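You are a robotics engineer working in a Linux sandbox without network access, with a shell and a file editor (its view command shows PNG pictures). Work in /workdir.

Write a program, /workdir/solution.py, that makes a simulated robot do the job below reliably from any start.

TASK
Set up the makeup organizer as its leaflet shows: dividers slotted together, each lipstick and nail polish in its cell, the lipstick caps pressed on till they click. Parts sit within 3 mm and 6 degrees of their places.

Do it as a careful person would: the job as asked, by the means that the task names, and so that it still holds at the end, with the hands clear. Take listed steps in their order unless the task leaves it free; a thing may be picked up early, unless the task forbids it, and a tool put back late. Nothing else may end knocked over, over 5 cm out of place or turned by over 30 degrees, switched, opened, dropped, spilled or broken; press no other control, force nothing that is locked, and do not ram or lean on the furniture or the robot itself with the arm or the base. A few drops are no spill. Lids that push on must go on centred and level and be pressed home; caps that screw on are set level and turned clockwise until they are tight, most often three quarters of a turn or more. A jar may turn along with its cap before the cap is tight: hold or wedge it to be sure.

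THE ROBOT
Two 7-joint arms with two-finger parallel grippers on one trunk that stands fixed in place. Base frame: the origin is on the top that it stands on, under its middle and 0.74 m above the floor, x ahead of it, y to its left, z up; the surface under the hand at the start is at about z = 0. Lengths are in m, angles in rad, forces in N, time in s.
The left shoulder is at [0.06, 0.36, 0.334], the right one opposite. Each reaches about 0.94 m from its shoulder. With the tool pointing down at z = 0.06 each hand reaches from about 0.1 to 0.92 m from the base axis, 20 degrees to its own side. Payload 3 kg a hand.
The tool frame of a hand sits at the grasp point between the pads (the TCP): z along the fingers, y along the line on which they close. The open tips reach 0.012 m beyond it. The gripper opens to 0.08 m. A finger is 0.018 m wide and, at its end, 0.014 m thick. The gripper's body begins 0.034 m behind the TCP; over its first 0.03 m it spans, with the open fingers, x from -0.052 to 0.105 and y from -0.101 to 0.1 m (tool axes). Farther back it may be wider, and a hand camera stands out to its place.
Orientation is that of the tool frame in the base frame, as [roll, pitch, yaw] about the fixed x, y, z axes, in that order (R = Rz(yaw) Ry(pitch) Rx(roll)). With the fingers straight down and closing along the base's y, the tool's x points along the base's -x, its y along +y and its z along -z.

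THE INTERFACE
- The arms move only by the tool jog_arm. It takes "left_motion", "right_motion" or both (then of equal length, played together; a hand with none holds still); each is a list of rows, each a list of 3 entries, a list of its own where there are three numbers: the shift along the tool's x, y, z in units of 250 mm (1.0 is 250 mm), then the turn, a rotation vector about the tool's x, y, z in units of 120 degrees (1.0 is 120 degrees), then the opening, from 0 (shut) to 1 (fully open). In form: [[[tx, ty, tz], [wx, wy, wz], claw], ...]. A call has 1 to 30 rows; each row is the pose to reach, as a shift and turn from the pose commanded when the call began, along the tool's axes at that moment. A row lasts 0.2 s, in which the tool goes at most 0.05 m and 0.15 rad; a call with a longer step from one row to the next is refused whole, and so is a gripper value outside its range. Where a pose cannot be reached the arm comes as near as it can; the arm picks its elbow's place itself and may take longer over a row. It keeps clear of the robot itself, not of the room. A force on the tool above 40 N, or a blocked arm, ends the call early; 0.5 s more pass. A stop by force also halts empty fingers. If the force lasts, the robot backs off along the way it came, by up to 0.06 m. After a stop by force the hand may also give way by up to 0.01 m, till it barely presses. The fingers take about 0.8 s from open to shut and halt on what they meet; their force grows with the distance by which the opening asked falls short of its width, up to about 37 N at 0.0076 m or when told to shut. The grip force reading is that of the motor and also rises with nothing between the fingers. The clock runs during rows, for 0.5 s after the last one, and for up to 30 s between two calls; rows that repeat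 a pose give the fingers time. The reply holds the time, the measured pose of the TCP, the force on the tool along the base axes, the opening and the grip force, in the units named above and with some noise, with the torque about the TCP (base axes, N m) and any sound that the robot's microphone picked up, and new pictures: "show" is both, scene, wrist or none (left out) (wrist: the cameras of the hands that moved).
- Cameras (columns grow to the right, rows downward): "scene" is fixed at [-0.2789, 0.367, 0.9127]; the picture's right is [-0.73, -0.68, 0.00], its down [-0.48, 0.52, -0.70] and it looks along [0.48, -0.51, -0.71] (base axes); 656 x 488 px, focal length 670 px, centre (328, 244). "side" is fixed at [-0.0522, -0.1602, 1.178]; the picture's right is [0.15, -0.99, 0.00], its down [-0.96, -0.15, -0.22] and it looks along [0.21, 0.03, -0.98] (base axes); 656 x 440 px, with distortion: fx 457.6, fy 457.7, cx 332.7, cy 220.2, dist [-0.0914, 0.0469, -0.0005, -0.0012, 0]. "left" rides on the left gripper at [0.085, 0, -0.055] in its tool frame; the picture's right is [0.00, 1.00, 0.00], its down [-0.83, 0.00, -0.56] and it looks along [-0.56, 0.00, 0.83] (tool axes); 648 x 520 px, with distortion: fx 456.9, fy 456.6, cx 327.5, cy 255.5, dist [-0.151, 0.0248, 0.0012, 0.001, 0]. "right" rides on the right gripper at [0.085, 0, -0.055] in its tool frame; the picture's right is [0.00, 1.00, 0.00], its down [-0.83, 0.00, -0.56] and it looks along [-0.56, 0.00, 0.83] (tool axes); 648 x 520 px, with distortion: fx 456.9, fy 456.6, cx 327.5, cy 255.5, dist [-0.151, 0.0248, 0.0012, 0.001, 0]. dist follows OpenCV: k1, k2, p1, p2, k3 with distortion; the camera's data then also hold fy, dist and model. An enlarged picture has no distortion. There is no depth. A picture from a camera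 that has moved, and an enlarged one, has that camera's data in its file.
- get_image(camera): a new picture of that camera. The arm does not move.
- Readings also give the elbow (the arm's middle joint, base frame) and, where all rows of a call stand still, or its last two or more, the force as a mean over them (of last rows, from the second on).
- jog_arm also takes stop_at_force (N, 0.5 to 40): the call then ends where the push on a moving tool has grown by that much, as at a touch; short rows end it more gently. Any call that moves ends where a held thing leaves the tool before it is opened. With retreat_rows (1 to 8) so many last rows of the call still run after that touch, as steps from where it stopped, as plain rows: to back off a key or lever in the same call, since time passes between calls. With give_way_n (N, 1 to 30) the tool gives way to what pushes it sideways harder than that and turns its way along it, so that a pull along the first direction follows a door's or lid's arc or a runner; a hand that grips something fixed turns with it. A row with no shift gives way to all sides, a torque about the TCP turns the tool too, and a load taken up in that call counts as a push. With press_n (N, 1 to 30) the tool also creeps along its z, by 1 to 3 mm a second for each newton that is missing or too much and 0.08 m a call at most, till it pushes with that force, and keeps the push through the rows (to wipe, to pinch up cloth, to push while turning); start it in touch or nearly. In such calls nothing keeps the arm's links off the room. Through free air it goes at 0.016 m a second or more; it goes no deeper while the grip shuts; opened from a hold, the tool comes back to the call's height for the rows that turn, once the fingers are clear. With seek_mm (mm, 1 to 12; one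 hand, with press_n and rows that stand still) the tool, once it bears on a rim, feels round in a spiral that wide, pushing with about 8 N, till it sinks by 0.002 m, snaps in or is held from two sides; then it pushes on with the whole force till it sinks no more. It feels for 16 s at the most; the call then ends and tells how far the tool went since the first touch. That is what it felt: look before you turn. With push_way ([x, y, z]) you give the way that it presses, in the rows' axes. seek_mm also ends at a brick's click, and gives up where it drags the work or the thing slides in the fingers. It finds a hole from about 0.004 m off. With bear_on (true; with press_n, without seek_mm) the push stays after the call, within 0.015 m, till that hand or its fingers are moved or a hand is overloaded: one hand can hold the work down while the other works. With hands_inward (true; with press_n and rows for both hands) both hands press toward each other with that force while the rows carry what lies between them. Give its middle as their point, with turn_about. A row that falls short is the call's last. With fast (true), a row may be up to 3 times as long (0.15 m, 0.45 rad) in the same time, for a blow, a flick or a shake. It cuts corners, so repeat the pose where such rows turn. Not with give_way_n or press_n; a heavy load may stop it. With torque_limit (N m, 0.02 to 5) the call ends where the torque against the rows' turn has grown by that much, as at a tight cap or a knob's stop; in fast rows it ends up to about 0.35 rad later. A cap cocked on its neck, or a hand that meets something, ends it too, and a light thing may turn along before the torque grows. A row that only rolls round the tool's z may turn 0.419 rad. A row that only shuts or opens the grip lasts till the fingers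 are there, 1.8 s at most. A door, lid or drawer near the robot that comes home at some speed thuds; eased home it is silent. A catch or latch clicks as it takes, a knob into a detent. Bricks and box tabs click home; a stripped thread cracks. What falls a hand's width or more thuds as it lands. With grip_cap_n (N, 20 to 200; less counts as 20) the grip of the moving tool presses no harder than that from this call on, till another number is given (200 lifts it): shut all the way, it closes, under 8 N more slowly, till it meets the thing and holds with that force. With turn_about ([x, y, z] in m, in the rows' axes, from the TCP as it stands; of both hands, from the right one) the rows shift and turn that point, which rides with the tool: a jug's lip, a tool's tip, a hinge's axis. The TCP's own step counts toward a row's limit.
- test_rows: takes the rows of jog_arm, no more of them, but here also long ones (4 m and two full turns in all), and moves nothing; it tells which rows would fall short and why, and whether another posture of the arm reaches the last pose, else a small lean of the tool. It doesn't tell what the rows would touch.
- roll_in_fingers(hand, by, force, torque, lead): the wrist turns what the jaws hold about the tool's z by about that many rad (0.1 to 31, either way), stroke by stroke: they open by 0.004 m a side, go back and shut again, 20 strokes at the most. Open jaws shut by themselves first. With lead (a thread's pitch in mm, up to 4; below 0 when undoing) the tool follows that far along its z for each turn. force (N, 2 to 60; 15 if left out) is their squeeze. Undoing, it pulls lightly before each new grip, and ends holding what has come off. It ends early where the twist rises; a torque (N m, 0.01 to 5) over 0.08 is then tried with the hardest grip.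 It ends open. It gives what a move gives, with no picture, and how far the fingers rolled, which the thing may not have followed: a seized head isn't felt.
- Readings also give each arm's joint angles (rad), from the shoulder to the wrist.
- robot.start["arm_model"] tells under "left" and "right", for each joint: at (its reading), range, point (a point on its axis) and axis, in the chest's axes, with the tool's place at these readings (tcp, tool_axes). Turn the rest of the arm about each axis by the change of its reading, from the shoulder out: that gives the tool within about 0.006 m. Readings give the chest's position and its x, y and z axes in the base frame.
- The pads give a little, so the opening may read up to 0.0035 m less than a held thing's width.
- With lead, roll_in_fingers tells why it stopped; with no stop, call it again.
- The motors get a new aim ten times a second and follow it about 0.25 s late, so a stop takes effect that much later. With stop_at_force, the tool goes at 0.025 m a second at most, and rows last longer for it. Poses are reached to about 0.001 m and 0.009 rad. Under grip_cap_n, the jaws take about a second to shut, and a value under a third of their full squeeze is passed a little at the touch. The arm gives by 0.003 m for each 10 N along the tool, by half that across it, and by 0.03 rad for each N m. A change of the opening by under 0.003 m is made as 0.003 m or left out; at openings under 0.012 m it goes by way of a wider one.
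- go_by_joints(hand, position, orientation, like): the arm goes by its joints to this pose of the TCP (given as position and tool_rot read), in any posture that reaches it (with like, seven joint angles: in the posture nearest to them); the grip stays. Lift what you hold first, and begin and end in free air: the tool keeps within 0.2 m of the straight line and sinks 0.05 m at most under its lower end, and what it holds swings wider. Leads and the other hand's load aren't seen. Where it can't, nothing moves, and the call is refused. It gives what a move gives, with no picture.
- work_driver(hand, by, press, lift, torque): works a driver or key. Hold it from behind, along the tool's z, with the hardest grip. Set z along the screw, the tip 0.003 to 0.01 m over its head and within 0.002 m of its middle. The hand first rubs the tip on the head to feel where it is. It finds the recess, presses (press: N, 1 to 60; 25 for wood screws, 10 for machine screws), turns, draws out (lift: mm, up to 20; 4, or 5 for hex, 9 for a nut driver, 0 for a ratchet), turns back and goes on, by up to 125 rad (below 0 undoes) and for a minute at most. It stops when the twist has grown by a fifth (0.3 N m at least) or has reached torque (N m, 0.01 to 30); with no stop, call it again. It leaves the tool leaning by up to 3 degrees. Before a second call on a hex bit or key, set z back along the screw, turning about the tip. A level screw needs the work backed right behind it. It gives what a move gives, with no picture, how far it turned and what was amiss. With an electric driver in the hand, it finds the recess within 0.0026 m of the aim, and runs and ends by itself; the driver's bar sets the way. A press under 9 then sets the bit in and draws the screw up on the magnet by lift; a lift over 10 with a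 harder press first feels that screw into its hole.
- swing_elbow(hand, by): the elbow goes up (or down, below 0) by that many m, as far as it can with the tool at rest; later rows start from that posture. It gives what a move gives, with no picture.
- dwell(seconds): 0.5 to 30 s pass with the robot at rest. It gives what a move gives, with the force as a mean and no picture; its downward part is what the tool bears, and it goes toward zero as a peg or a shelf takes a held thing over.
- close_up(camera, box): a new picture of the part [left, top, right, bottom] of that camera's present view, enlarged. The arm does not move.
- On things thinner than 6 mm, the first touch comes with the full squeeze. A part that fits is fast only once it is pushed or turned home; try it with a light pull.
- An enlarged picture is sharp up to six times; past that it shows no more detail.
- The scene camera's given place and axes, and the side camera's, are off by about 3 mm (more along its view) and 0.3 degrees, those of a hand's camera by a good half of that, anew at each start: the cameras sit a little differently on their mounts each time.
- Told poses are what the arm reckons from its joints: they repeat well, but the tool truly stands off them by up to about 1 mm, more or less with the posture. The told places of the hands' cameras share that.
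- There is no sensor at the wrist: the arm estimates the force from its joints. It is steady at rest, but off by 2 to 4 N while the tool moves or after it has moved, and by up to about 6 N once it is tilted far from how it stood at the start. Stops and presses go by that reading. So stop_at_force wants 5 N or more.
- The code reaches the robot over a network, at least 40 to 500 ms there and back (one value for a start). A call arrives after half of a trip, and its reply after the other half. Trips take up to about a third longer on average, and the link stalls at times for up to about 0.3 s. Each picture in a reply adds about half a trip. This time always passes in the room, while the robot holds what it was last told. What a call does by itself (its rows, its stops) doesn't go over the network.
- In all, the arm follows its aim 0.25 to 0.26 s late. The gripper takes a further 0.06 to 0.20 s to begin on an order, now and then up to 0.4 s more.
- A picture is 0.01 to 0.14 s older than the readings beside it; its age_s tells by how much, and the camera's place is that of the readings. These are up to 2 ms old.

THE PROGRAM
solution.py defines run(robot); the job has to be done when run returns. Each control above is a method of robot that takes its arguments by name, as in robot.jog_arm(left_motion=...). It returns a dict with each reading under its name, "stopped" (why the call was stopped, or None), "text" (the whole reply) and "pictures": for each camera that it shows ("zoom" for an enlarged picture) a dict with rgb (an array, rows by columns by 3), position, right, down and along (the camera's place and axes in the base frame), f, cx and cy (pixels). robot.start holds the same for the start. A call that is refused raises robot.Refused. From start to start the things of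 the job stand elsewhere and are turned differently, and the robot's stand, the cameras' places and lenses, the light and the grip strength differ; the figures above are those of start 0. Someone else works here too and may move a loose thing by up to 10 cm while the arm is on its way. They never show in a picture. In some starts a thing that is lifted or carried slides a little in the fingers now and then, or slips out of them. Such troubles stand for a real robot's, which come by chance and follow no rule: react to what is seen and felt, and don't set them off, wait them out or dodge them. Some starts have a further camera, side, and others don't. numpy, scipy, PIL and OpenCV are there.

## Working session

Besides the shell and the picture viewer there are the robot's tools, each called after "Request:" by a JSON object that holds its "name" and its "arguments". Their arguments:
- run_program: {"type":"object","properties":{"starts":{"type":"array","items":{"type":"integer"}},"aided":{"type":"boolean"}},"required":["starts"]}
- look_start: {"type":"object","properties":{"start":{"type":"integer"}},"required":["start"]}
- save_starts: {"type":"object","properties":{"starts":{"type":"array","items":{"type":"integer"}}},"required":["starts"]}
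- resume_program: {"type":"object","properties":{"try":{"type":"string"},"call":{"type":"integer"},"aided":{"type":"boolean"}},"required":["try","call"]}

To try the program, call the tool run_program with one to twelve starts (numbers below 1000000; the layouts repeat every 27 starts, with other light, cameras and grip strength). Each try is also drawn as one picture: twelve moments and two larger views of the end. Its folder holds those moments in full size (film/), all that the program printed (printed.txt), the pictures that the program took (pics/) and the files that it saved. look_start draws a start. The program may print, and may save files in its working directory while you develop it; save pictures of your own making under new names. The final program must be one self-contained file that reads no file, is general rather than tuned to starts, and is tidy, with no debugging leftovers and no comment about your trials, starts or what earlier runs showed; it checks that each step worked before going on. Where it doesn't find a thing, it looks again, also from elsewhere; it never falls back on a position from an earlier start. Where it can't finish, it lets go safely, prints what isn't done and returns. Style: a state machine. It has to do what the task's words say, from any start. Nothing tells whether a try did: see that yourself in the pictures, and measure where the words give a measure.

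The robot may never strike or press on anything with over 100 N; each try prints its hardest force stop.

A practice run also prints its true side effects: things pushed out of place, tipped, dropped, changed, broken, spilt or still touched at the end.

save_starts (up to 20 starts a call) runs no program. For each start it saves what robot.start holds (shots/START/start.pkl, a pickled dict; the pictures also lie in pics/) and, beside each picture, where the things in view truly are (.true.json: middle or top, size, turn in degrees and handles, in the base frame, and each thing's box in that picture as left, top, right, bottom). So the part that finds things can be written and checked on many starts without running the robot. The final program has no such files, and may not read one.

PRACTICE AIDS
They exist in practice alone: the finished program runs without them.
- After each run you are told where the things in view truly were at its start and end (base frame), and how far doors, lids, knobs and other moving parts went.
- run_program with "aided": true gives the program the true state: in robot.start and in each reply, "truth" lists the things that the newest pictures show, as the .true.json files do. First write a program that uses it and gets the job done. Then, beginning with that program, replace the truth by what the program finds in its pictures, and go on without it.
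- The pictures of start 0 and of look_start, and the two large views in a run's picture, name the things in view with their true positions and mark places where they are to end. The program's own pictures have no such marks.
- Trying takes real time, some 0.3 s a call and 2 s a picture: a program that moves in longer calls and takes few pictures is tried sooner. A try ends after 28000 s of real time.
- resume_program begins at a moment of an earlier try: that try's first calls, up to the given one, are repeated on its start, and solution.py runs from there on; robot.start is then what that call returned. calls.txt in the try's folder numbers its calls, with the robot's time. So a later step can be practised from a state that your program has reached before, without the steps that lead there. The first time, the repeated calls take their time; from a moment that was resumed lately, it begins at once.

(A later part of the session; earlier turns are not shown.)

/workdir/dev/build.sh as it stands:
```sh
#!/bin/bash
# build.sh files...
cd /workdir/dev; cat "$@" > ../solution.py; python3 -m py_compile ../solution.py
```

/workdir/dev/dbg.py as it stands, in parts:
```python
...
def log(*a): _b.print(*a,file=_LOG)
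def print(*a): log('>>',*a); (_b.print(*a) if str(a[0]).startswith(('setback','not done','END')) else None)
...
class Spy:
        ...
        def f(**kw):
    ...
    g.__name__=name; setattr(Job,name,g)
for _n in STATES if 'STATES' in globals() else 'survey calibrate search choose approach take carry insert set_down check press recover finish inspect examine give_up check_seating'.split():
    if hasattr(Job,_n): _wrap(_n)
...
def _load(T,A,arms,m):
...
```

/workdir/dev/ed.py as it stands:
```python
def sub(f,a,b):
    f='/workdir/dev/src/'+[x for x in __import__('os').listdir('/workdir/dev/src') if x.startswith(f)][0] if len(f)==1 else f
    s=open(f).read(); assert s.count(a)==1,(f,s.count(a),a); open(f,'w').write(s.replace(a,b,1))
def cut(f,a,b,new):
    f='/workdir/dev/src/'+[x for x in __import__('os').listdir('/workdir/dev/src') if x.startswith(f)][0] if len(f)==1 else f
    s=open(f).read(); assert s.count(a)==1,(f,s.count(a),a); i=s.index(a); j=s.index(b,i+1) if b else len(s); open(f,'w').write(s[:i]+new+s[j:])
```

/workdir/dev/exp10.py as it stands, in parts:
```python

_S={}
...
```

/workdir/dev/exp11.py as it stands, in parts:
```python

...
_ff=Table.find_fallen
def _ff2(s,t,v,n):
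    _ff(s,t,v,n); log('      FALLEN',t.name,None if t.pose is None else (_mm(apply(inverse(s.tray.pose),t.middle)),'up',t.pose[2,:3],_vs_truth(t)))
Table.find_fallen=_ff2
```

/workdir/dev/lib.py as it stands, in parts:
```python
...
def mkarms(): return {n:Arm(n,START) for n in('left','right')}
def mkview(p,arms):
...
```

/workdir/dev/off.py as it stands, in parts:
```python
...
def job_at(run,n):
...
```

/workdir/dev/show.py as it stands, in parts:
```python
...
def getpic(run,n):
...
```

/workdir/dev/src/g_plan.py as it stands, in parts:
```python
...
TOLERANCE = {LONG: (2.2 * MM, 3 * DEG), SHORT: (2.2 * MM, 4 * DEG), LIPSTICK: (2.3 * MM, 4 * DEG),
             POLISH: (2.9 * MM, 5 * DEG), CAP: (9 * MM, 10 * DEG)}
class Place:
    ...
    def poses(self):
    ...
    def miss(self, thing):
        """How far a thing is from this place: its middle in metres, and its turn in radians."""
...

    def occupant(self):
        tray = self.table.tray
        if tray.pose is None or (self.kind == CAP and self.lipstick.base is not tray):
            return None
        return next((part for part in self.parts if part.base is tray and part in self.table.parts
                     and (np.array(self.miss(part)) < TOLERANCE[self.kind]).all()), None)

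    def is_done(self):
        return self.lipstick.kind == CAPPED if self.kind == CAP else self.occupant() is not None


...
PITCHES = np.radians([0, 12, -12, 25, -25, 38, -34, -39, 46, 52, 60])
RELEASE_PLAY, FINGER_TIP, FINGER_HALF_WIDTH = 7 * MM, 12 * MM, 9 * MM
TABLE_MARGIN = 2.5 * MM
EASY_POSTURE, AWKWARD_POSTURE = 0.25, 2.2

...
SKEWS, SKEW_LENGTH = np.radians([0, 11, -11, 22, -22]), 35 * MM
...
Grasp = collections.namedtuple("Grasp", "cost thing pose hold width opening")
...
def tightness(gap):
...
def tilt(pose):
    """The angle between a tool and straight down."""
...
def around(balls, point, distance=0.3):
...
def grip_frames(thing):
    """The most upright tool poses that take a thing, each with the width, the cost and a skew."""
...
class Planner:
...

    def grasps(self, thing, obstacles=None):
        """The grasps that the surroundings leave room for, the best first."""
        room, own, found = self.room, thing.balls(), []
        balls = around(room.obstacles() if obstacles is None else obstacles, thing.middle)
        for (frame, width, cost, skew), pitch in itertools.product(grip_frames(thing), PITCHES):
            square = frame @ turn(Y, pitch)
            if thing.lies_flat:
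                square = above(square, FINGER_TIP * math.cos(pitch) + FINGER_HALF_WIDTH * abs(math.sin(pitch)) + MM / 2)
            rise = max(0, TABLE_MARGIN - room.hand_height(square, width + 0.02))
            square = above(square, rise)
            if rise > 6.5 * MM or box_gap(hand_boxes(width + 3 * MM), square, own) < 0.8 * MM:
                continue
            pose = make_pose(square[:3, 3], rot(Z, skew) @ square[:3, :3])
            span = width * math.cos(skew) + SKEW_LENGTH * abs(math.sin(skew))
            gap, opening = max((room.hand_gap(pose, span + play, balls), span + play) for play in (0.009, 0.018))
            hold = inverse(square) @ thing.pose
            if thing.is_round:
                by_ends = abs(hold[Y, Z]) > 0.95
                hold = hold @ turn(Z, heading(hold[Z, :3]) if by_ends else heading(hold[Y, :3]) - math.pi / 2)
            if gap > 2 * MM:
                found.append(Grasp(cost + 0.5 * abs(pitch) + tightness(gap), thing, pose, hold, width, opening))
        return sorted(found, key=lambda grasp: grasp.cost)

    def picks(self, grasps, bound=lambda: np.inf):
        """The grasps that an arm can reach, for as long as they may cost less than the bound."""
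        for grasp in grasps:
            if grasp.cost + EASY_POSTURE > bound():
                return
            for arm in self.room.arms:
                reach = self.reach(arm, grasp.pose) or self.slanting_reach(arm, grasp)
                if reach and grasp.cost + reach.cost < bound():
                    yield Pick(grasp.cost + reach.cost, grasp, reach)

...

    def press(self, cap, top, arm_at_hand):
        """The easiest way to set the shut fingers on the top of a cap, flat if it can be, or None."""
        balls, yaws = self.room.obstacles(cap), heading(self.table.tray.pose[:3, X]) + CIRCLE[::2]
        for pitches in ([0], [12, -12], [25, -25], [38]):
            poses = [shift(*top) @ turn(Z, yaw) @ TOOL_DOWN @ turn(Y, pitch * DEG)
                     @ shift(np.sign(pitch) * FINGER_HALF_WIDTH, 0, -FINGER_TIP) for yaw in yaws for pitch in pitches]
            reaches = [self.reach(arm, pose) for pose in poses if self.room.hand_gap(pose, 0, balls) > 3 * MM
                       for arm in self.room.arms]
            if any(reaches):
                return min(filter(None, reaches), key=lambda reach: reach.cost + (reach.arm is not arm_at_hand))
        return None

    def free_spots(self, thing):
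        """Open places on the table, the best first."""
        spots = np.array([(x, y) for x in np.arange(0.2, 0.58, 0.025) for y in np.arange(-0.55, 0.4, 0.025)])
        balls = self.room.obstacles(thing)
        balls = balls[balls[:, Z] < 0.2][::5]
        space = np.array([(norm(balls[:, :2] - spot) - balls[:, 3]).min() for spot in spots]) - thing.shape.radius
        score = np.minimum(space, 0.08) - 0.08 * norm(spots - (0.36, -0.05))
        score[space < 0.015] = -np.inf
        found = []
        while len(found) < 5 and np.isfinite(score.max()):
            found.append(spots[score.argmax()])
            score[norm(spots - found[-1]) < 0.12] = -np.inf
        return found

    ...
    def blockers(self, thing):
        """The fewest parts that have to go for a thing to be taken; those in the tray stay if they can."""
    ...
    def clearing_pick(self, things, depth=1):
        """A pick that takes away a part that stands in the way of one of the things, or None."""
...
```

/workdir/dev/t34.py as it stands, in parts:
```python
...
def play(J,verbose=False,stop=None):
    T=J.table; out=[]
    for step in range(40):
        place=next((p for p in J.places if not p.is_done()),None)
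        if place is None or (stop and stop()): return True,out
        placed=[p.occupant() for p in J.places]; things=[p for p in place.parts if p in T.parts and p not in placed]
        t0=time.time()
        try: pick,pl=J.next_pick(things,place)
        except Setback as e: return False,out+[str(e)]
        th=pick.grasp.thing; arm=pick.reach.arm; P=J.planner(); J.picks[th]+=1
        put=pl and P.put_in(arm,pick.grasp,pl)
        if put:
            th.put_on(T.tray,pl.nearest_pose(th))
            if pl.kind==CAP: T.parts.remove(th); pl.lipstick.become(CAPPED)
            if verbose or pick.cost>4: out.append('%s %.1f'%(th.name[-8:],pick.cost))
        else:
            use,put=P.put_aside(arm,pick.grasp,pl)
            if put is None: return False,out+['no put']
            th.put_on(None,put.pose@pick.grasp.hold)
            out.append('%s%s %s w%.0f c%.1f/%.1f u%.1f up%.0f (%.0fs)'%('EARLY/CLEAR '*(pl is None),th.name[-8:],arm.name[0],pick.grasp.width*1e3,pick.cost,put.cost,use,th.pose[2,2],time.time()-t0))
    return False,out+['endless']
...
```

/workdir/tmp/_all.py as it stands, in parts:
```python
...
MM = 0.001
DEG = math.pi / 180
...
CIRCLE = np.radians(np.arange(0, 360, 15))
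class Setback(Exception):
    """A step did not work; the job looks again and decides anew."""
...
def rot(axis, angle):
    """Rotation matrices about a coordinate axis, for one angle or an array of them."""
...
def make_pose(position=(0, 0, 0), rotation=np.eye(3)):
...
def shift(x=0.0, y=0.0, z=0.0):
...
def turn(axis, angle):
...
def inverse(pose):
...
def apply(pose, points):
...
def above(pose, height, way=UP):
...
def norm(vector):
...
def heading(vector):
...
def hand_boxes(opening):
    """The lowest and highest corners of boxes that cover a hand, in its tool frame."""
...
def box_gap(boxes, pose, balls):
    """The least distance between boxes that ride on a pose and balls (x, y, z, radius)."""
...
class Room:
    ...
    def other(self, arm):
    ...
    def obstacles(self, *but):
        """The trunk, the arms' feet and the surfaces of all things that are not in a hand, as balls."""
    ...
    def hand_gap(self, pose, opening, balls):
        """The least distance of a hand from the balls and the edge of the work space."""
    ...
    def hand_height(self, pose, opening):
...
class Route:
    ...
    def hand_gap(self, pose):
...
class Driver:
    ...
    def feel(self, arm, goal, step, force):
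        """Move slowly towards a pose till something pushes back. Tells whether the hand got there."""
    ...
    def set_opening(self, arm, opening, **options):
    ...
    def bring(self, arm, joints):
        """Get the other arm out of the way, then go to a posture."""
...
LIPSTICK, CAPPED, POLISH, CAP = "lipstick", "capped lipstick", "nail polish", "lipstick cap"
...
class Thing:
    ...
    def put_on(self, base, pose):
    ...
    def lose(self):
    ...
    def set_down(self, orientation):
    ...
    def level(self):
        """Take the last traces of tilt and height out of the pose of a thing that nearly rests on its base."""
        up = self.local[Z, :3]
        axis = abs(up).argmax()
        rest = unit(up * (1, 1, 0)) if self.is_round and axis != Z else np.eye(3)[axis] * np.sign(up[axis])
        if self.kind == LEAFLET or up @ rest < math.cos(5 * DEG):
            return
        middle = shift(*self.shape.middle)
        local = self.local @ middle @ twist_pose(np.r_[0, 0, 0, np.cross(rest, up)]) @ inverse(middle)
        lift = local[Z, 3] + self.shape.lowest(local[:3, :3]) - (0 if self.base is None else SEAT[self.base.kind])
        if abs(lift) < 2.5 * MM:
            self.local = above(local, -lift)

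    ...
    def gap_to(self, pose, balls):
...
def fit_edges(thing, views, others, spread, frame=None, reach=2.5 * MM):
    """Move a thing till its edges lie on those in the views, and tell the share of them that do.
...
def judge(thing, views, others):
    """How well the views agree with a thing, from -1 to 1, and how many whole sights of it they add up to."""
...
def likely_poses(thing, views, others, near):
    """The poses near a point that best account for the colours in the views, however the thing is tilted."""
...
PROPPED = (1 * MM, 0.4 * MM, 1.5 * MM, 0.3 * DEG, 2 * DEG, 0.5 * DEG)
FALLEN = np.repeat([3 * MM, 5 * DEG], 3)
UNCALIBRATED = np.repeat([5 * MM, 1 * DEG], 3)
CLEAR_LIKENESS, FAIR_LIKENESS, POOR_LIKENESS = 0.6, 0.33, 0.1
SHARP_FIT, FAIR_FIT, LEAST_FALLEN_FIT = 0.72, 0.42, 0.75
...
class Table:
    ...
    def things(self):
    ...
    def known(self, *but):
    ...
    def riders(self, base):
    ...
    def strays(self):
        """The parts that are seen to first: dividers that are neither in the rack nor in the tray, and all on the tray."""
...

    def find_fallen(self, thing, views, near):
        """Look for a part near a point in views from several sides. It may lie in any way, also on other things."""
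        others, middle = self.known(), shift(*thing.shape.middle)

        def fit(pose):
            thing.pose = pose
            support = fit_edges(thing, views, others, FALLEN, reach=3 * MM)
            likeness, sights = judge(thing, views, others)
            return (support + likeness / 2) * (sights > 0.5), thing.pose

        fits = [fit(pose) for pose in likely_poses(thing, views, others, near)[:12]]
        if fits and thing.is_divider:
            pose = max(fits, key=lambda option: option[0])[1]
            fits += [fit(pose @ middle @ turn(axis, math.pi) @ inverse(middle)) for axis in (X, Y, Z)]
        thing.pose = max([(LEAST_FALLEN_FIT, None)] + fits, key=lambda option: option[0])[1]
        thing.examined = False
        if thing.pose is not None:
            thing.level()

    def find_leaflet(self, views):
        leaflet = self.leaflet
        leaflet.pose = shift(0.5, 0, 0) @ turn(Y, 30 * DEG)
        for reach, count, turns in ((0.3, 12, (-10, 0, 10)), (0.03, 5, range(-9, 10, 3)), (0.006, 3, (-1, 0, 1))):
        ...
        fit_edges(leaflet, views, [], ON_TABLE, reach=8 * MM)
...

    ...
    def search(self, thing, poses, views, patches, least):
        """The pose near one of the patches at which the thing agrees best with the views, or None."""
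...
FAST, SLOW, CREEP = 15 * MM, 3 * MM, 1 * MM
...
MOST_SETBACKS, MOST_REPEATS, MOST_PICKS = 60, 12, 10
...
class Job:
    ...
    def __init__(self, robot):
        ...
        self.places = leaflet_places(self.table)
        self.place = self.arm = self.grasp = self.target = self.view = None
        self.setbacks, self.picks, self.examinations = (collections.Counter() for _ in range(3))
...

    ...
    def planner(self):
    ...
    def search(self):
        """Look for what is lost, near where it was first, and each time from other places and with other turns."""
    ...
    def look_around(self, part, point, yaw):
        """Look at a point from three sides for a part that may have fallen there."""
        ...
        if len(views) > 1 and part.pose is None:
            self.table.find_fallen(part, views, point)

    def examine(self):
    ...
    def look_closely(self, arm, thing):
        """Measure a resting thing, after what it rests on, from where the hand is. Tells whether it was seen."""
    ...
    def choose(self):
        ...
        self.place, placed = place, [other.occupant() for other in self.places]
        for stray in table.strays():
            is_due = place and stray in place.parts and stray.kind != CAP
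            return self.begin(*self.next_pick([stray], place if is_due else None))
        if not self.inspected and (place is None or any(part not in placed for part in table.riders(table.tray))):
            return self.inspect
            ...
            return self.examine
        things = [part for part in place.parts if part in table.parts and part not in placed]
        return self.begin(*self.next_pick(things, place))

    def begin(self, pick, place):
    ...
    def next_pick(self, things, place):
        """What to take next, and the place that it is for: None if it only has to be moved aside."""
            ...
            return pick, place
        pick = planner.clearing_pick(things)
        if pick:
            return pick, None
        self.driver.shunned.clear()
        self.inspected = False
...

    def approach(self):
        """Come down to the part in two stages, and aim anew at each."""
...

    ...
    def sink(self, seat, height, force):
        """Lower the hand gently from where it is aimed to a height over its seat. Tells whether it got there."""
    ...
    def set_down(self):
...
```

```bash
cd /workdir/dev; export OMP_NUM_THREADS=1; cat > /tmp/e.py <<'E'
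from ed import *
cut('f','    def find_fallen(','    def find_leaflet(','''    def find_fallen(self, thing, views, near, seats):
        """Look for a part near a point in views from several sides.

        It may lie in any way, also on other things but not through them, or it may have dropped into one of the seats.
        """
        others, middle = self.known(), shift(*thing.shape.middle)
        balls = np.concatenate([other.balls() for other in others])

        def fit(pose, is_seat=False):
            thing.pose = pose
            support = fit_edges(thing, views, others, SEATED if is_seat else FALLEN, reach=3 * MM)
            likeness, sights = judge(thing, views, others)
            odds = 0.15 if is_seat else -0.3 * (thing.gap_to(thing.pose, balls) < -6.5 * MM)
            return (support + likeness / 2 + odds) * (sights > 0.5), thing.pose

        fits = [fit(pose) for pose in likely_poses(thing, views, others, near)[:12]]
        if fits and thing.is_divider:
            pose = max(fits, key=lambda option: option[0])[1]
            fits += [fit(pose @ middle @ turn(axis, math.pi) @ inverse(middle)) for axis in (X, Y, Z)]
        fits += [fit(seat, True) for seat in seats]
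        thing.pose = max([(LEAST_FALLEN_FIT, None)] + fits, key=lambda option: option[0])[1]
        thing.examined = False
        if thing.pose is not None:
            thing.level()

''')
sub('f','''FALLEN = np.repeat([3 * MM, 5 * DEG], 3)
''','''FALLEN = np.repeat([3 * MM, 5 * DEG], 3)
SEATED = (1 * MM, 1 * MM, 1 * MM, 0.2 * DEG, 0.2 * DEG, 2 * DEG)
''')
cut('g','    def occupant(self):','    def is_done(self):','''    def holds(self, part):
        return part in self.parts and (np.array(self.miss(part)) < TOLERANCE[self.kind]).all()

    def is_ready(self):
        return self.table.tray.pose is not None and (self.kind != CAP or self.lipstick.base is self.table.tray)

    def occupant(self):
        return next((part for part in self.table.riders(self.table.tray) if self.is_ready() and self.holds(part)), None)

''')
sub('h','''            self.table.find_fallen(part, views, point)
''','''            places = [place for place in self.places
                      if place.kind == part.kind and place.is_ready() and not (place.is_done() or place.occupant())]
            self.table.find_fallen(part, views, point, [place.poses()[0] for place in places])
            if part.pose is not None and any(place.holds(part) for place in places):
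                part.put_on(self.table.tray, part.pose)
''')
E
./py /tmp/e.py; sed -i 's/def _ff2(s,t,v,n):/def _ff2(s,t,v,n,x):/; s/_ff(s,t,v,n);/_ff(s,t,v,n,x);/' exp10.py exp11.py; ./build.sh src/*.py dbg.py; grep -n "def restore" -A12 show.py; grep -n "def mkview" -A8 show.py
```

```text
4:def restore(p,which='after'):
5-    arms=mkarms(); m=p[which]; T=Table()
6-    _load(T,T.things,arms,m)
7-    return T,mkview(p,arms),arms
8-def getpic(run,n):
9-    p=pickle.load(open(glob.glob('/workdir/runs/%s/p%04d.pkl'%(run,int(n)))[0],'rb')); p['rgb']=cv2.imdecode(p['png'],1)[:,:,::-1].copy(); return p
10-if __name__=='__main__':
11-    ims=[];labs=[]; run=sys.argv[1]
12-    for a in sys.argv[2:]:
13-        if '_' in a: run=a; continue
14-        a=a.split(':'); n=a[0].rstrip('br'); p=getpic(run,n); T,v,arms=restore(p,'before' if 'b' in a[0] else 'after')
15-        box=tuple(map(int,a[1].split(','))) if len(a)>1 else (0,0,648,520)
16-        ims.append(overlay(v,[] if 'r' in a[0] else [t for t in T.known() if t.kind!=LEAFLET],box=box,k=700/(box[2]-box[0]))); labs.append(a[0]+' '+p['tag'])
```

```bash
cd /workdir/dev; export OMP_NUM_THREADS=1; cat > t51.py <<'E'
# replay look_around on saved pictures
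from t34 import *
from show import _load
import re
def cases(run):
    pics=[]; out=[]; state=None
    for l in open('/workdir/runs/%s/log.txt'%run):
        m=re.match(r'SEARCH #(\d+)',l)
        if m: state=int(m.group(1)); pics=[]
        m=re.search(r'#(\d+) picture',l)
        if m: pics.append(int(m.group(1)))
        m=re.search(r'FALLEN (.*?) (None|\()',l)
        if m: out.append((run,state,pics[-3:],m.group(1),l.strip()[-62:]))
    return out
def one(a):
    run,state,pics,name,old=a; J=job_at(run,state); T=J.table; arms=mkarms()
    ps=[getpic(run,n) for n in pics]; _load(T,list(J.all) if False else J.all,arms,{**ps[-1]['before'],'things':[(b,l,{**c,'gone':False}) for b,l,c in ps[-1]['before']['things']]})
    vs=[mkview(p,arms) for p in ps]; point=apply(vs[-1].pose,(0,0,0.27))
    part=next(t for t in T.parts if t.name==name and t.local is None); it=iter(vs); J.view_of=lambda *a:next(it)
    t0=time.time(); J.look_around(part,point,0)
    c=[t for t in ps[-1]['truth'] if t['name']==name]
    if part.pose is None: return run[-8:],name,None,'| was',old
    t=min(c,key=lambda t:norm(part.middle-t['centre'])) if c else None
    return run[-8:],name[:14],'tray' if part.base else '',t and ((part.middle-t['centre'])*1e3).round(1),'tilt %.0f/%s'%(math.acos(min(1,part.pose[2,2]))/DEG,t and t['tilt']),'%.0fs'%(time.time()-t0),'| was',old[-34:]
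if __name__=='__main__':
    runs=sorted(os.path.basename(d) for p in sys.argv[1:] for d in glob.glob('/workdir/runs/%s*'%p))
    with mp.Pool(2) as P:
        for r in P.imap(one,[c for run in runs for c in cases(run)]): print(*r,flush=True)
E
time ./py t51.py 029 028
```

```text
start100 short divider  [-0.6  0.3  0.3] tilt 30/30 8s | was  truth [-0.6 0.3 0.3] tilt 30/30')
start101 long divider  [ 0.2 -0.9 -0.7] tilt 90/90 10s | was truth [0.2 -0.9 -0.7] tilt 90/90')
start101 long divider  [0.5 0.3 0. ] tilt 90/90 8s | was s truth [0.5 0.3 0.0] tilt 90/90')
start101 long divider None | was FALLEN long divider None
start101 long divider None | was FALLEN long divider None
start101 long divider None | was FALLEN long divider None
start101 long divider None | was FALLEN long divider None
start101 long divider None | was FALLEN long divider None
start101 long divider None | was FALLEN long divider None
start101 long divider None | was FALLEN long divider None
start102 short divider  [ 0.5  0.1 -1.1] tilt 88/90 8s | was  truth [0.5 0.1 -1.1] tilt 88/90')
start103 long divider  [ 0.4  0.3 -1. ] tilt 5/4 8s | was vs truth [0.4 0.4 -1.0] tilt 5/4')
start104 short divider  [ 0.1 -2.  -3.7] tilt 2/0 8s | was s truth [0.1 -2.0 -3.7] tilt 2/0')
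start105 long divider  [-0.3 -0.3  0.3] tilt 56/57 10s | was truth [-0.3 -0.3 0.3] tilt 56/57')
start106 long divider  [-0.5 -0.1  0. ] tilt 90/90 10s | was truth [-0.5 -0.1 0.0] tilt 90/90')
start106 long divider  [-0.3  0.6  0. ] tilt 90/90 9s | was  truth [-0.3 0.5 0.0] tilt 90/90')
start107 long divider  [-0.2  0.1  1.2] tilt 6/7 9s | was vs truth [-0.2 0.1 1.2] tilt 6/7')
start108 short divider  [-0.2  0.3  0. ] tilt 90/90 7s | was  truth [-0.2 0.3 0.0] tilt 90/90')
start109 short divider  [ 0.  -0.2  0. ] tilt 0/0 6s | was vs truth [0.0 -0.2 0.0] tilt 0/0')
start110 red lipstick  [-0.3 -0.5  0. ] tilt 90/90 6s | was truth [-0.3 -0.5 0.0] tilt 90/90')
start110 lipstick cap tray [-0.9 -0.5 -0.9] tilt 0/0 6s | was truth [-0.9 -0.5 1.8] tilt 118/0')
start111 purple lipstic  [ 0.6 -0.7  2.6] tilt 0/0 5s | was FALLEN purple lipstick None
start111 purple lipstic  [0.2 0.3 1.8] tilt 0/0 5s | was  vs truth [0.3 0.2 1.3] tilt 4/0')
start111 lipstick cap None | was FALLEN lipstick cap None
start111 lipstick cap  [0.1 0.5 0. ] tilt 90/90 7s | was s truth [0.1 0.5 0.0] tilt 90/90')
start112 purple lipstic  [-1.3 -0.3  1.6] tilt 23/21 8s | was truth [-1.3 -0.3 1.6] tilt 23/21')
start112 lipstick cap  [-0.   0.3  0. ] tilt 90/90 7s | was s truth [0.0 0.3 0.0] tilt 90/90')
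start112 red nail polis tray [ 0.6 -0.4 -1.4] tilt 0/0 8s | was ruth [20.1 -6.5 -20.9] tilt 91/0')
start113 purple lipstic  [0.2 0.7 0. ] tilt 90/90 8s | was s truth [0.2 0.7 0.0] tilt 90/90')
start113 lipstick cap  [0.6 0.6 0. ] tilt 90/90 6s | was  truth [0.4 -0.1 0.0] tilt 90/90')
start113 purple nail po tray [ 0.6  0.7 -1.2] tilt 0/0 7s | was uth [-15.8 10.6 -21.9] tilt 80/0')
start114 orange lipstic  [-0.1 -0.2 -0.1] tilt 71/71 8s | was ruth [-0.1 -0.2 -0.1] tilt 71/71')
start114 lipstick cap None | was FALLEN lipstick cap None
start114 lipstick cap  [ -18.9 -117.5    0. ] tilt 90/90 6s | was th [-18.9 -117.5 0.0] tilt 90/90')
start114 red nail polis  [-0.   0.1 -0.1] tilt 61/60 7s | was  truth [-0.1 0.3 0.1] tilt 61/60')
start115 purple lipstic  [0.3 0.5 0. ] tilt 90/90 8s | was s truth [0.3 0.5 0.0] tilt 90/90')
start115 lipstick cap tray [-0.3  0.9 -0.9] tilt 0/0 9s | was  truth [-0.5 1.9 -1.3] tilt 66/0')
start115 lipstick cap tray [-0.2  0.5 -0.6] tilt 0/0 7s | was truth [-0.8 -1.6 -2.5] tilt 81/0')
start116 purple lipstic  [-0.1  0.3 -0.8] tilt 94/94 7s | was truth [-0.1 0.3 -0.8] tilt 94/94')
start117 red lipstick  [ 0.5 -0.5  0. ] tilt 90/90 6s | was  truth [0.5 -0.5 0.0] tilt 90/90')
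start117 lipstick cap  [ 65.1 118.1   7. ] tilt 83/90 9s | was ruth [65.1 118.1 6.9] tilt 82/90')
start117 lipstick cap  [139.4 174.6   0. ] tilt 90/90 9s | was uth [139.4 174.6 0.0] tilt 90/90')
start117 red nail polis  [-0.8  0.4 -0.1] tilt 90/90 9s | was truth [-0.8 0.4 -0.1] tilt 90/90')
start118 orange lipstic  [0.2 0.3 0. ] tilt 90/90 9s | was s truth [0.2 0.3 0.0] tilt 90/90')
start118 lipstick cap tray [85.3 93.7 52.4] tilt 0/90 7s | was ruth [84.6 94.5 52.1] tilt 67/90')
start119 red lipstick tray [ 0.2 -0.2  0.3] tilt 0/0 8s | was vs truth [-0.1 0.7 0.5] tilt 4/0')
start119 lipstick cap  [ 26.8 -83.7 -44.8] tilt 77/0 7s | was uth [26.8 -83.7 -44.8] tilt 77/0')
start120 orange lipstic  [-0.4  0.3  0. ] tilt 90/90 6s | was  truth [-0.4 0.2 0.0] tilt 90/90')
start120 lipstick cap  [-0.2 -0.1  0. ] tilt 90/90 8s | was truth [-0.2 -0.1 0.0] tilt 90/90')
start120 orange nail po  [-0.8 -0.3 -0.1] tilt 90/90 8s | was ruth [-0.8 -0.3 -0.1] tilt 90/90')
start121 pink lipstick  [-0.3  0.2  0. ] tilt 90/90 8s | was  truth [-0.3 0.2 0.0] tilt 90/90')
real	2m50.126s
user	4m37.425s
sys	0m9.167s
```

```bash
cd /workdir/dev; export OMP_NUM_THREADS=1; cat > t52.py <<'E'
from t34 import *
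def last_state(run):
    return int(sorted(glob.glob('/workdir/runs/%s/s*.pkl'%run))[-1][-8:-4])
def one(a):
    run,name=a; J=job_at(run,last_state(run)); T=J.table; P=J.planner(); room=J.room
    c=[t for t in T.parts if t.name==name and t.base is None]
    th=min(c,key=lambda t:norm(t.middle-T.tray.middle)) if 'cap' not in name or '119' in run else min(c,key=lambda t:t.middle[0])
    print(run,name,th.middle,'axis',th.pose[:3,2],'tray',T.tray.middle,heading(T.tray.pose[:3,0])/DEG)
    for lab,ob in (('all',room.obstacles()),('noparts',room.obstacles(*[p for p in T.parts if not p.is_divider])),('bare',room.obstacles(*T.things))):
        g=P.grasps(th,ob); print('  ',lab,len(g),len(list(P.picks(g))),[(round(tilt(x.pose)/DEG),round(x.width*1e3)) for x in g[:6]])
    print('   blockers',[b.name for b in P.blockers(th)])
for a in (('029_start116','purple lipstick'),('029_start119','lipstick cap'),('029_start121','pink lipstick'),('029_start111','lipstick cap'),('028_start104','short divider'),('028_start105','long divider')): one(a)
E
./py t52.py; python3 - <<'E'
import glob,cv2,numpy as np,subprocess
ims=[]
for run in ('029_start116','029_start119','029_start121'):
    ns=[f[-8:-4] for f in sorted(glob.glob('/workdir/runs/%s/p*.pkl'%run))[-2:]]
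    ims+= [run]+[str(int(n)) for n in ns]
subprocess.run(['python3','show.py']+ims)
E
```

```text
029_start116 purple lipstick [0.256 0.062 0.048] axis [-0.333  0.941 -0.065] tray [0.227 0.042 0.016] -91.30811092770863
   all 0 0 []
   noparts 1 0 [(46, 24)]
   bare 138 262 [(0, 18), (0, 18), (12, 18), (12, 18), (12, 18), (12, 18)]
   blockers []
029_start119 lipstick cap [ 0.252 -0.112  0.018] axis [ 0.814 -0.535  0.227] tray [ 0.237 -0.002  0.016] -69.73340003489962
   all 0 0 []
   noparts 0 0 []
   bare 58 110 [(0, 24), (0, 24), (12, 24), (12, 24), (12, 24), (12, 24)]
   blockers []
029_start121 pink lipstick [0.191 0.024 0.012] axis [ 0.758  0.652 -0.   ] tray [ 0.196 -0.051  0.016] -172.84876916810418
   all 0 0 []
   noparts 0 0 []
   bare 95 184 [(0, 18), (0, 18), (12, 18), (12, 18), (12, 18), (12, 18)]
   blockers []
029_start111 lipstick cap [ 0.068 -0.012  0.012] axis [0.536 0.844 0.   ] tray [ 0.287 -0.088  0.017] -62.496766103887374
   all 0 0 []
   noparts 0 0 []
   bare 0 0 []
   blockers []
028_start104 short divider [0.311 0.073 0.01 ] axis [-0.004 -0.03   1.   ] tray [ 0.314 -0.023  0.016] 102.68869293722025
   all 0 0 []
   noparts 0 0 []
   bare 39 74 [(2, 4), (2, 4), (12, 4), (12, 4), (12, 4), (12, 4)]
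   blockers []
028_start105 long divider [ 0.341 -0.047  0.025] axis [-0.268 -0.788  0.555] tray [ 0.343 -0.105  0.016] 4.492687804232775
   all 0 0 []
   noparts 0 0 []
   bare 2 2 [(55, 28), (46, 28)]
   blockers []
```

View /workdir/tmp/m.png

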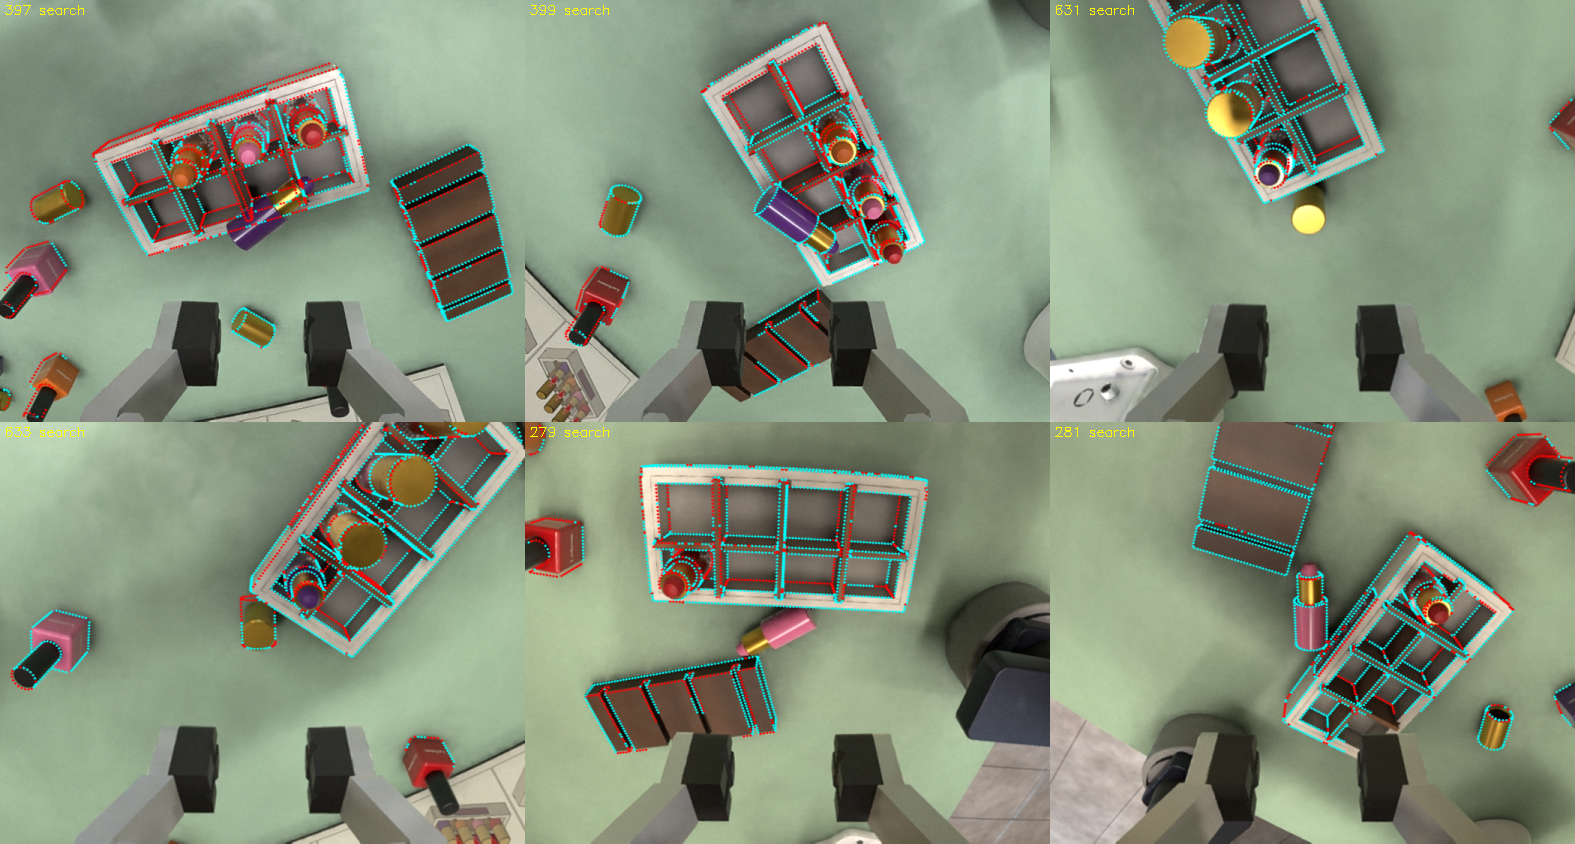

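```bash
cd /workdir/dev; export OMP_NUM_THREADS=1; cat > /tmp/e.py <<'E'
from ed import *
cut('g','    def grasps(self, thing, obstacles=None):','    def picks(self','''    def grasps(self, thing, obstacles=None):
        """The grasps that the surroundings leave room for, the best first."""
        room, own, found = self.room, thing.balls(), []
        balls = around(room.obstacles() if obstacles is None else obstacles, thing.middle)
        is_propped = thing.middle[Z] > 25 * MM and not (thing.stands or thing.lies_flat)
        for (frame, width, cost, skew), pitch, least_rise in itertools.product(
                grip_frames(thing), PITCHES, (0, MOST_RISE) if is_propped else (0,)):
            square = frame @ turn(Y, pitch)
            if thing.lies_flat:
                square = above(square, FINGER_TIP * math.cos(pitch) + FINGER_HALF_WIDTH * abs(math.sin(pitch)) + MM / 2)
            rise = max(least_rise, TABLE_MARGIN - room.hand_height(square, width + 0.02))
            square = above(square, rise)
            if rise > MOST_RISE or box_gap(hand_boxes(width + 3 * MM), square, own) < 0.8 * MM:
                continue
            pose = make_pose(square[:3, 3], rot(Z, skew) @ square[:3, :3])
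            span = width * math.cos(skew) + SKEW_LENGTH * abs(math.sin(skew))
            gap, opening = max((room.hand_gap(pose, span + play, balls), span + play) for play in (0.009, 0.018))
            hold = inverse(square) @ thing.pose
            if thing.is_round:
                by_ends = abs(hold[Y, Z]) > 0.95
                hold = hold @ turn(Z, heading(hold[Z, :3]) if by_ends else heading(hold[Y, :3]) - math.pi / 2)
            if gap > 2 * MM:
                cost += 0.5 * abs(pitch) + tightness(gap) + least_rise / MOST_RISE
                found.append(Grasp(cost, thing, pose, hold, width, opening))
        return sorted(found, key=lambda grasp: grasp.cost)

''')
sub('g','TABLE_MARGIN = 2.5 * MM\n','TABLE_MARGIN, MOST_RISE = 2.5 * MM, 6.5 * MM\nDRAW = 0.04\n')
sub('g','''        """The easiest way to set the shut fingers on the top of a cap, flat if it can be, or None."""
        balls, yaws = self.room.obstacles(cap), heading''','''        """The easiest way to set the shut fingers on the top of a thing, flat if it can be, or None."""
        balls, yaws = self.room.obstacles(thing), heading''')
sub('g','def press(self, cap, top, arm_at_hand):','def press(self, thing, top, arm_at_hand):')
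sub('g','''    def free_spots(self, thing):''','''    def draw(self, thing):
        """A way to pin a wedged part down with the shut fingers, with the step that draws it out, or None."""
        skin, balls = thing.skin, around(self.room.obstacles(thing), thing.middle)
        crest = skin[skin[:, Z] > skin[:, Z].max() - 2 * MM]
        for top in crest.mean(0), crest[0], crest[-1]:
            reach = self.press(thing, top, None)
            options = []
            for step in rot(Z, CIRCLE)[..., X] * DRAW if reach else ():
                moves = [shift(*step * share) for share in (0.25, 0.5, 0.75, 1)]
                if min(self.room.hand_gap(move @ reach.pose, 0, balls) for move in moves) > 1 * MM:
                    options.append((sum(thing.gap_to(move @ thing.pose, balls) for move in moves), step))
            if options:
                return reach, max(options, key=lambda option: option[0])[1]
        return None

    def free_spots(self, thing):''')
cut('h','        for stray in table.strays():','        if not self.inspected and','''        for stray in table.strays():
            return self.fetch([stray], place if place and stray in place.parts and stray.kind != CAP else None)
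''')
sub('h','''        things = [part for part in place.parts if part in table.parts and part not in placed]
        return self.begin(*self.next_pick(things, place))
''','''        return self.fetch([part for part in place.parts if part in table.parts and part not in placed], place)

    def fetch(self, things, place):
        """Go for one of the things; where none can be taken, not even at a second thought, draw one out first."""
        pick, place = self.next_pick(things, place)
        if pick:
            return self.begin(pick, place)
        if not self.driver.shunned:
            self.wedged = next((thing for thing in things if thing.base is None and self.picks[thing] < MOST_PICKS), None)
            if self.wedged:
                return self.draw_out
        self.driver.shunned.clear()
        self.inspected = False
        raise Setback("no way to take the " + things[0].name)
''')
cut('h','''        pick = planner.clearing_pick(things)
        if pick:
            return pick, None
''','    def approach(self):','''        return planner.clearing_pick(things), None

    def draw_out(self):
        """Pin a part that leaves the fingers no room with their tips, and draw it a little way into the open."""
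        driver, thing = self.driver, self.wedged
        reach, step = self.planner().draw(thing) or (None, None)
        if reach is None:
            thing.lose()
            raise Setback("no way to take the " + thing.name)
        arm = self.arm = reach.arm
        self.picks[thing] += 1
        driver.set_opening(arm, 0)
        driver.bring(arm, reach.joints)
        self.look_closely(arm, thing)
        if driver.feel(arm, above(reach.pose, 5 * MM), SLOW, 12):
            self.sink(reach.pose, -5 * MM, 5)
            driver.feel(arm, shift(*step) @ arm.aim, SLOW, 15)
        self.rise(arm)
        thing.lose()
        return self.search

''')
sub('h','self.grasp = self.target = self.view = None','self.grasp = self.target = self.view = self.wedged = None')
sub('f','''            pose = max(fits, key=lambda option: option[0])[1]
            fits += [fit(pose @ middle @ turn(axis, math.pi) @ inverse(middle)) for axis in (X, Y, Z)]
        fits += [fit(seat, True) for seat in seats]
''','''            fits += [fit(best()[1] @ middle @ turn(axis, math.pi) @ inverse(middle)) for axis in (X, Y, Z)]
        if fits:
            pose = best()[1]
            spot = shift(*(pose @ middle)[:2, 3])
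            seats = seats + [spot @ thing.set_down(turn(Z, heading(pose[:3, X])))]
        fits += [fit(seat, True) for seat in seats]
''')
sub('f','''        fits = [fit(pose) for pose in likely_poses(thing, views, others, near)[:12]]
''','''        def best():
            return max(fits, key=lambda option: option[0])

        fits = [fit(pose) for pose in likely_poses(thing, views, others, near)[:12]]
''')
sub('f','''        thing.pose = max([(LEAST_FALLEN_FIT, None)] + fits, key=lambda option: option[0])[1]
''','''        thing.pose = best()[1] if fits and best()[0] > LEAST_FALLEN_FIT else None
''')
sub('f','''        It may lie in any way, also on other things but not through them, or it may have dropped into one of the seats.
''','''        It may lie in any way, also on other things but not through them, or stand: on the mat or in one of the seats.
''')
sub('f','SEATED = (1 * MM, 1 * MM, 1 * MM,','SEATED = (2 * MM, 2 * MM, 1 * MM,')
E
./py /tmp/e.py; sed -i "s/examine give_up check_seating'/examine give_up check_seating draw_out'/" dbg.py; ./build.sh src/*.py dbg.py; cat >> t52.py <<'E'
    
E
sed -i "s/^    print('   blockers'.*/&; d=P.draw(th); print('   draw',d and (d[0].arm.name,tilt(d[0].pose)\/DEG,d[0].pose[:3,3],d[1]))/" t52.py; ./py t52.py; ./py t51.py 029_start119 029_start11[0-3] 028_start10[034] | cut -c1-110
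```

```text
029_start116 purple lipstick [0.256 0.062 0.048] axis [-0.333  0.941 -0.065] tray [0.227 0.042 0.016] -91.30811092770863
   all 50 100 [(0, 24), (0, 24), (12, 24), (12, 24), (12, 24), (12, 24)]
   noparts 128 241 [(0, 18), (0, 18), (12, 18), (12, 18), (0, 24), (0, 24)]
   bare 282 531 [(0, 18), (0, 18), (12, 18), (12, 18), (12, 18), (12, 18)]
   blockers []
   draw ('right', 0.0, array([0.263, 0.043, 0.073]), array([0.04, 0.  , 0.  ]))
029_start119 lipstick cap [ 0.252 -0.112  0.018] axis [ 0.814 -0.535  0.227] tray [ 0.237 -0.002  0.016] -69.73340003489962
   all 0 0 []
   noparts 0 0 []
   bare 58 110 [(0, 24), (0, 24), (12, 24), (12, 24), (12, 24), (12, 24)]
   blockers []
   draw ('left', 0.0, array([ 0.262, -0.119,  0.045]), array([ 0.01 , -0.039,  0.   ]))
029_start121 pink lipstick [0.191 0.024 0.012] axis [ 0.758  0.652 -0.   ] tray [ 0.196 -0.051  0.016] -172.84876916810418
   all 0 0 []
   noparts 0 0 []
   bare 95 184 [(0, 18), (0, 18), (12, 18), (12, 18), (12, 18), (12, 18)]
   blockers []
   draw ('right', 0.0, array([0.18 , 0.015, 0.035]), array([0.039, 0.01 , 0.   ]))
029_start111 lipstick cap [ 0.068 -0.012  0.012] axis [0.536 0.844 0.   ] tray [ 0.287 -0.088  0.017] -62.496766103887374
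   all 0 0 []
   noparts 0 0 []
   bare 0 0 []
   blockers []
   draw None
028_start104 short divider [0.311 0.073 0.01 ] axis [-0.004 -0.03   1.   ] tray [ 0.314 -0.023  0.016] 102.68869293722025
   all 0 0 []
   noparts 0 0 []
   bare 39 74 [(2, 4), (2, 4), (12, 4), (12, 4), (12, 4), (12, 4)]
   blockers []
   draw ('left', 11.999999999999986, array([0.31 , 0.079, 0.038]), array([-0.035,  0.02 ,  0.   ]))
028_start105 long divider [ 0.341 -0.047  0.025] axis [-0.268 -0.788  0.555] tray [ 0.343 -0.105  0.016] 4.492687804232775
   all 0 0 []
   noparts 0 0 []
   bare 2 2 [(55, 28), (46, 28)]
   blockers []
   draw ('left', 0.0, array([ 0.411, -0.071,  0.061]), array([-0.035,  0.02 ,  0.   ]))
start100 short divider  [-0.6  0.3  0.3] tilt 30/30 8s | was  truth [-0.6 0.3 0.3] tilt 30/30')
start103 long divider  [ 0.4  0.3 -1. ] tilt 5/4 9s | was vs truth [0.4 0.4 -1.0] tilt 5/4')
start104 short divider  [ 0.2 -2.1 -3.7] tilt 0/0 9s | was s truth [0.1 -2.0 -3.7] tilt 2/0')
start110 red lipstick  [-0.3 -0.5  0. ] tilt 90/90 7s | was truth [-0.3 -0.5 0.0] tilt 90/90')
start110 lipstick cap tray [-0.9 -0.5 -0.9] tilt 0/0 8s | was truth [-0.9 -0.5 1.8] tilt 118/0')
start111 purple lipstic  [ 0.6 -0.7  2.6] tilt 0/0 7s | was FALLEN purple lipstick None
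start111 purple lipstic  [0.3 0.3 1.8] tilt 0/0 7s | was  vs truth [0.3 0.2 1.3] tilt 4/0')
start111 lipstick cap None | was FALLEN lipstick cap None
start111 lipstick cap  [0.1 0.5 0. ] tilt 90/90 7s | was s truth [0.1 0.5 0.0] tilt 90/90')
start112 purple lipstic  [-1.3 -0.3  1.6] tilt 23/21 7s | was truth [-1.3 -0.3 1.6] tilt 23/21')
start112 lipstick cap  [-0.   0.3  0. ] tilt 90/90 7s | was s truth [0.0 0.3 0.0] tilt 90/90')
start112 red nail polis tray [ 0.6 -0.4 -1.4] tilt 0/0 8s | was ruth [20.1 -6.5 -20.9] tilt 91/0')
start113 purple lipstic  [0.2 0.7 0. ] tilt 90/90 7s | was s truth [0.2 0.7 0.0] tilt 90/90')
start113 lipstick cap  [0.6 0.6 0. ] tilt 90/90 7s | was  truth [0.4 -0.1 0.0] tilt 90/90')
start113 purple nail po tray [ 0.6  0.7 -1.2] tilt 0/0 8s | was uth [-15.8 10.6 -21.9] tilt 80/0')
start119 red lipstick tray [ 0.2 -0.1  0.2] tilt 0/0 7s | was vs truth [-0.1 0.7 0.5] tilt 4/0')
start119 lipstick cap  [ 29.7 -85.5 -45.7] tilt 0/0 7s | was uth [26.8 -83.7 -44.8] tilt 77/0')
```

```bash
cd /workdir/dev; export OMP_NUM_THREADS=1; cat > /tmp/e.py <<'E'
from ed import *
sub('d','if abs(lift) < 2.5 * MM:','if lift < 2.5 * MM:')
E
./py /tmp/e.py; ./build.sh src/*.py dbg.py
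sed -i "s/^        th=pick.grasp.thing; arm=pick.reach.arm; P=J.planner(); J.picks\[th\]+=1/        if pick is None: return False,out+['no way']\n&/" t34.py
time ./py t34.py $(cd ../runs; ls -d 026* 027* 029*) 2>&1 | cut -c1-260
```

```text
Still running in the background as job /tmp/bash_jobs.1000/01aef375ac4a (pid 16149).
```

```bash
J=/tmp/bash_jobs.1000/01aef375ac4a; for i in $(seq 55); do [ -f $J/rc ] && break; sleep 10; done; cat $J/rc $J/stdout $J/stderr
```

```text
cat: /tmp/bash_jobs.1000/01aef375ac4a/rc: No such file or directory
```

```bash
J=/tmp/bash_jobs.1000/01aef375ac4a; cat $J/rc $J/stdout $J/stderr; ps aux --sort=-%cpu | head -5 | cut -c1-150
```

```text
USER       PID %CPU %MEM    VSZ   RSS TTY      STAT START   TIME COMMAND
root         1  0.5  0.3  67856 15364 ?        S<Ll Jan01   5:31 /process_api --firecracker-init --addr 0.0.0.0:2024 --max-ws-buffer-size 32768 --bloc
```

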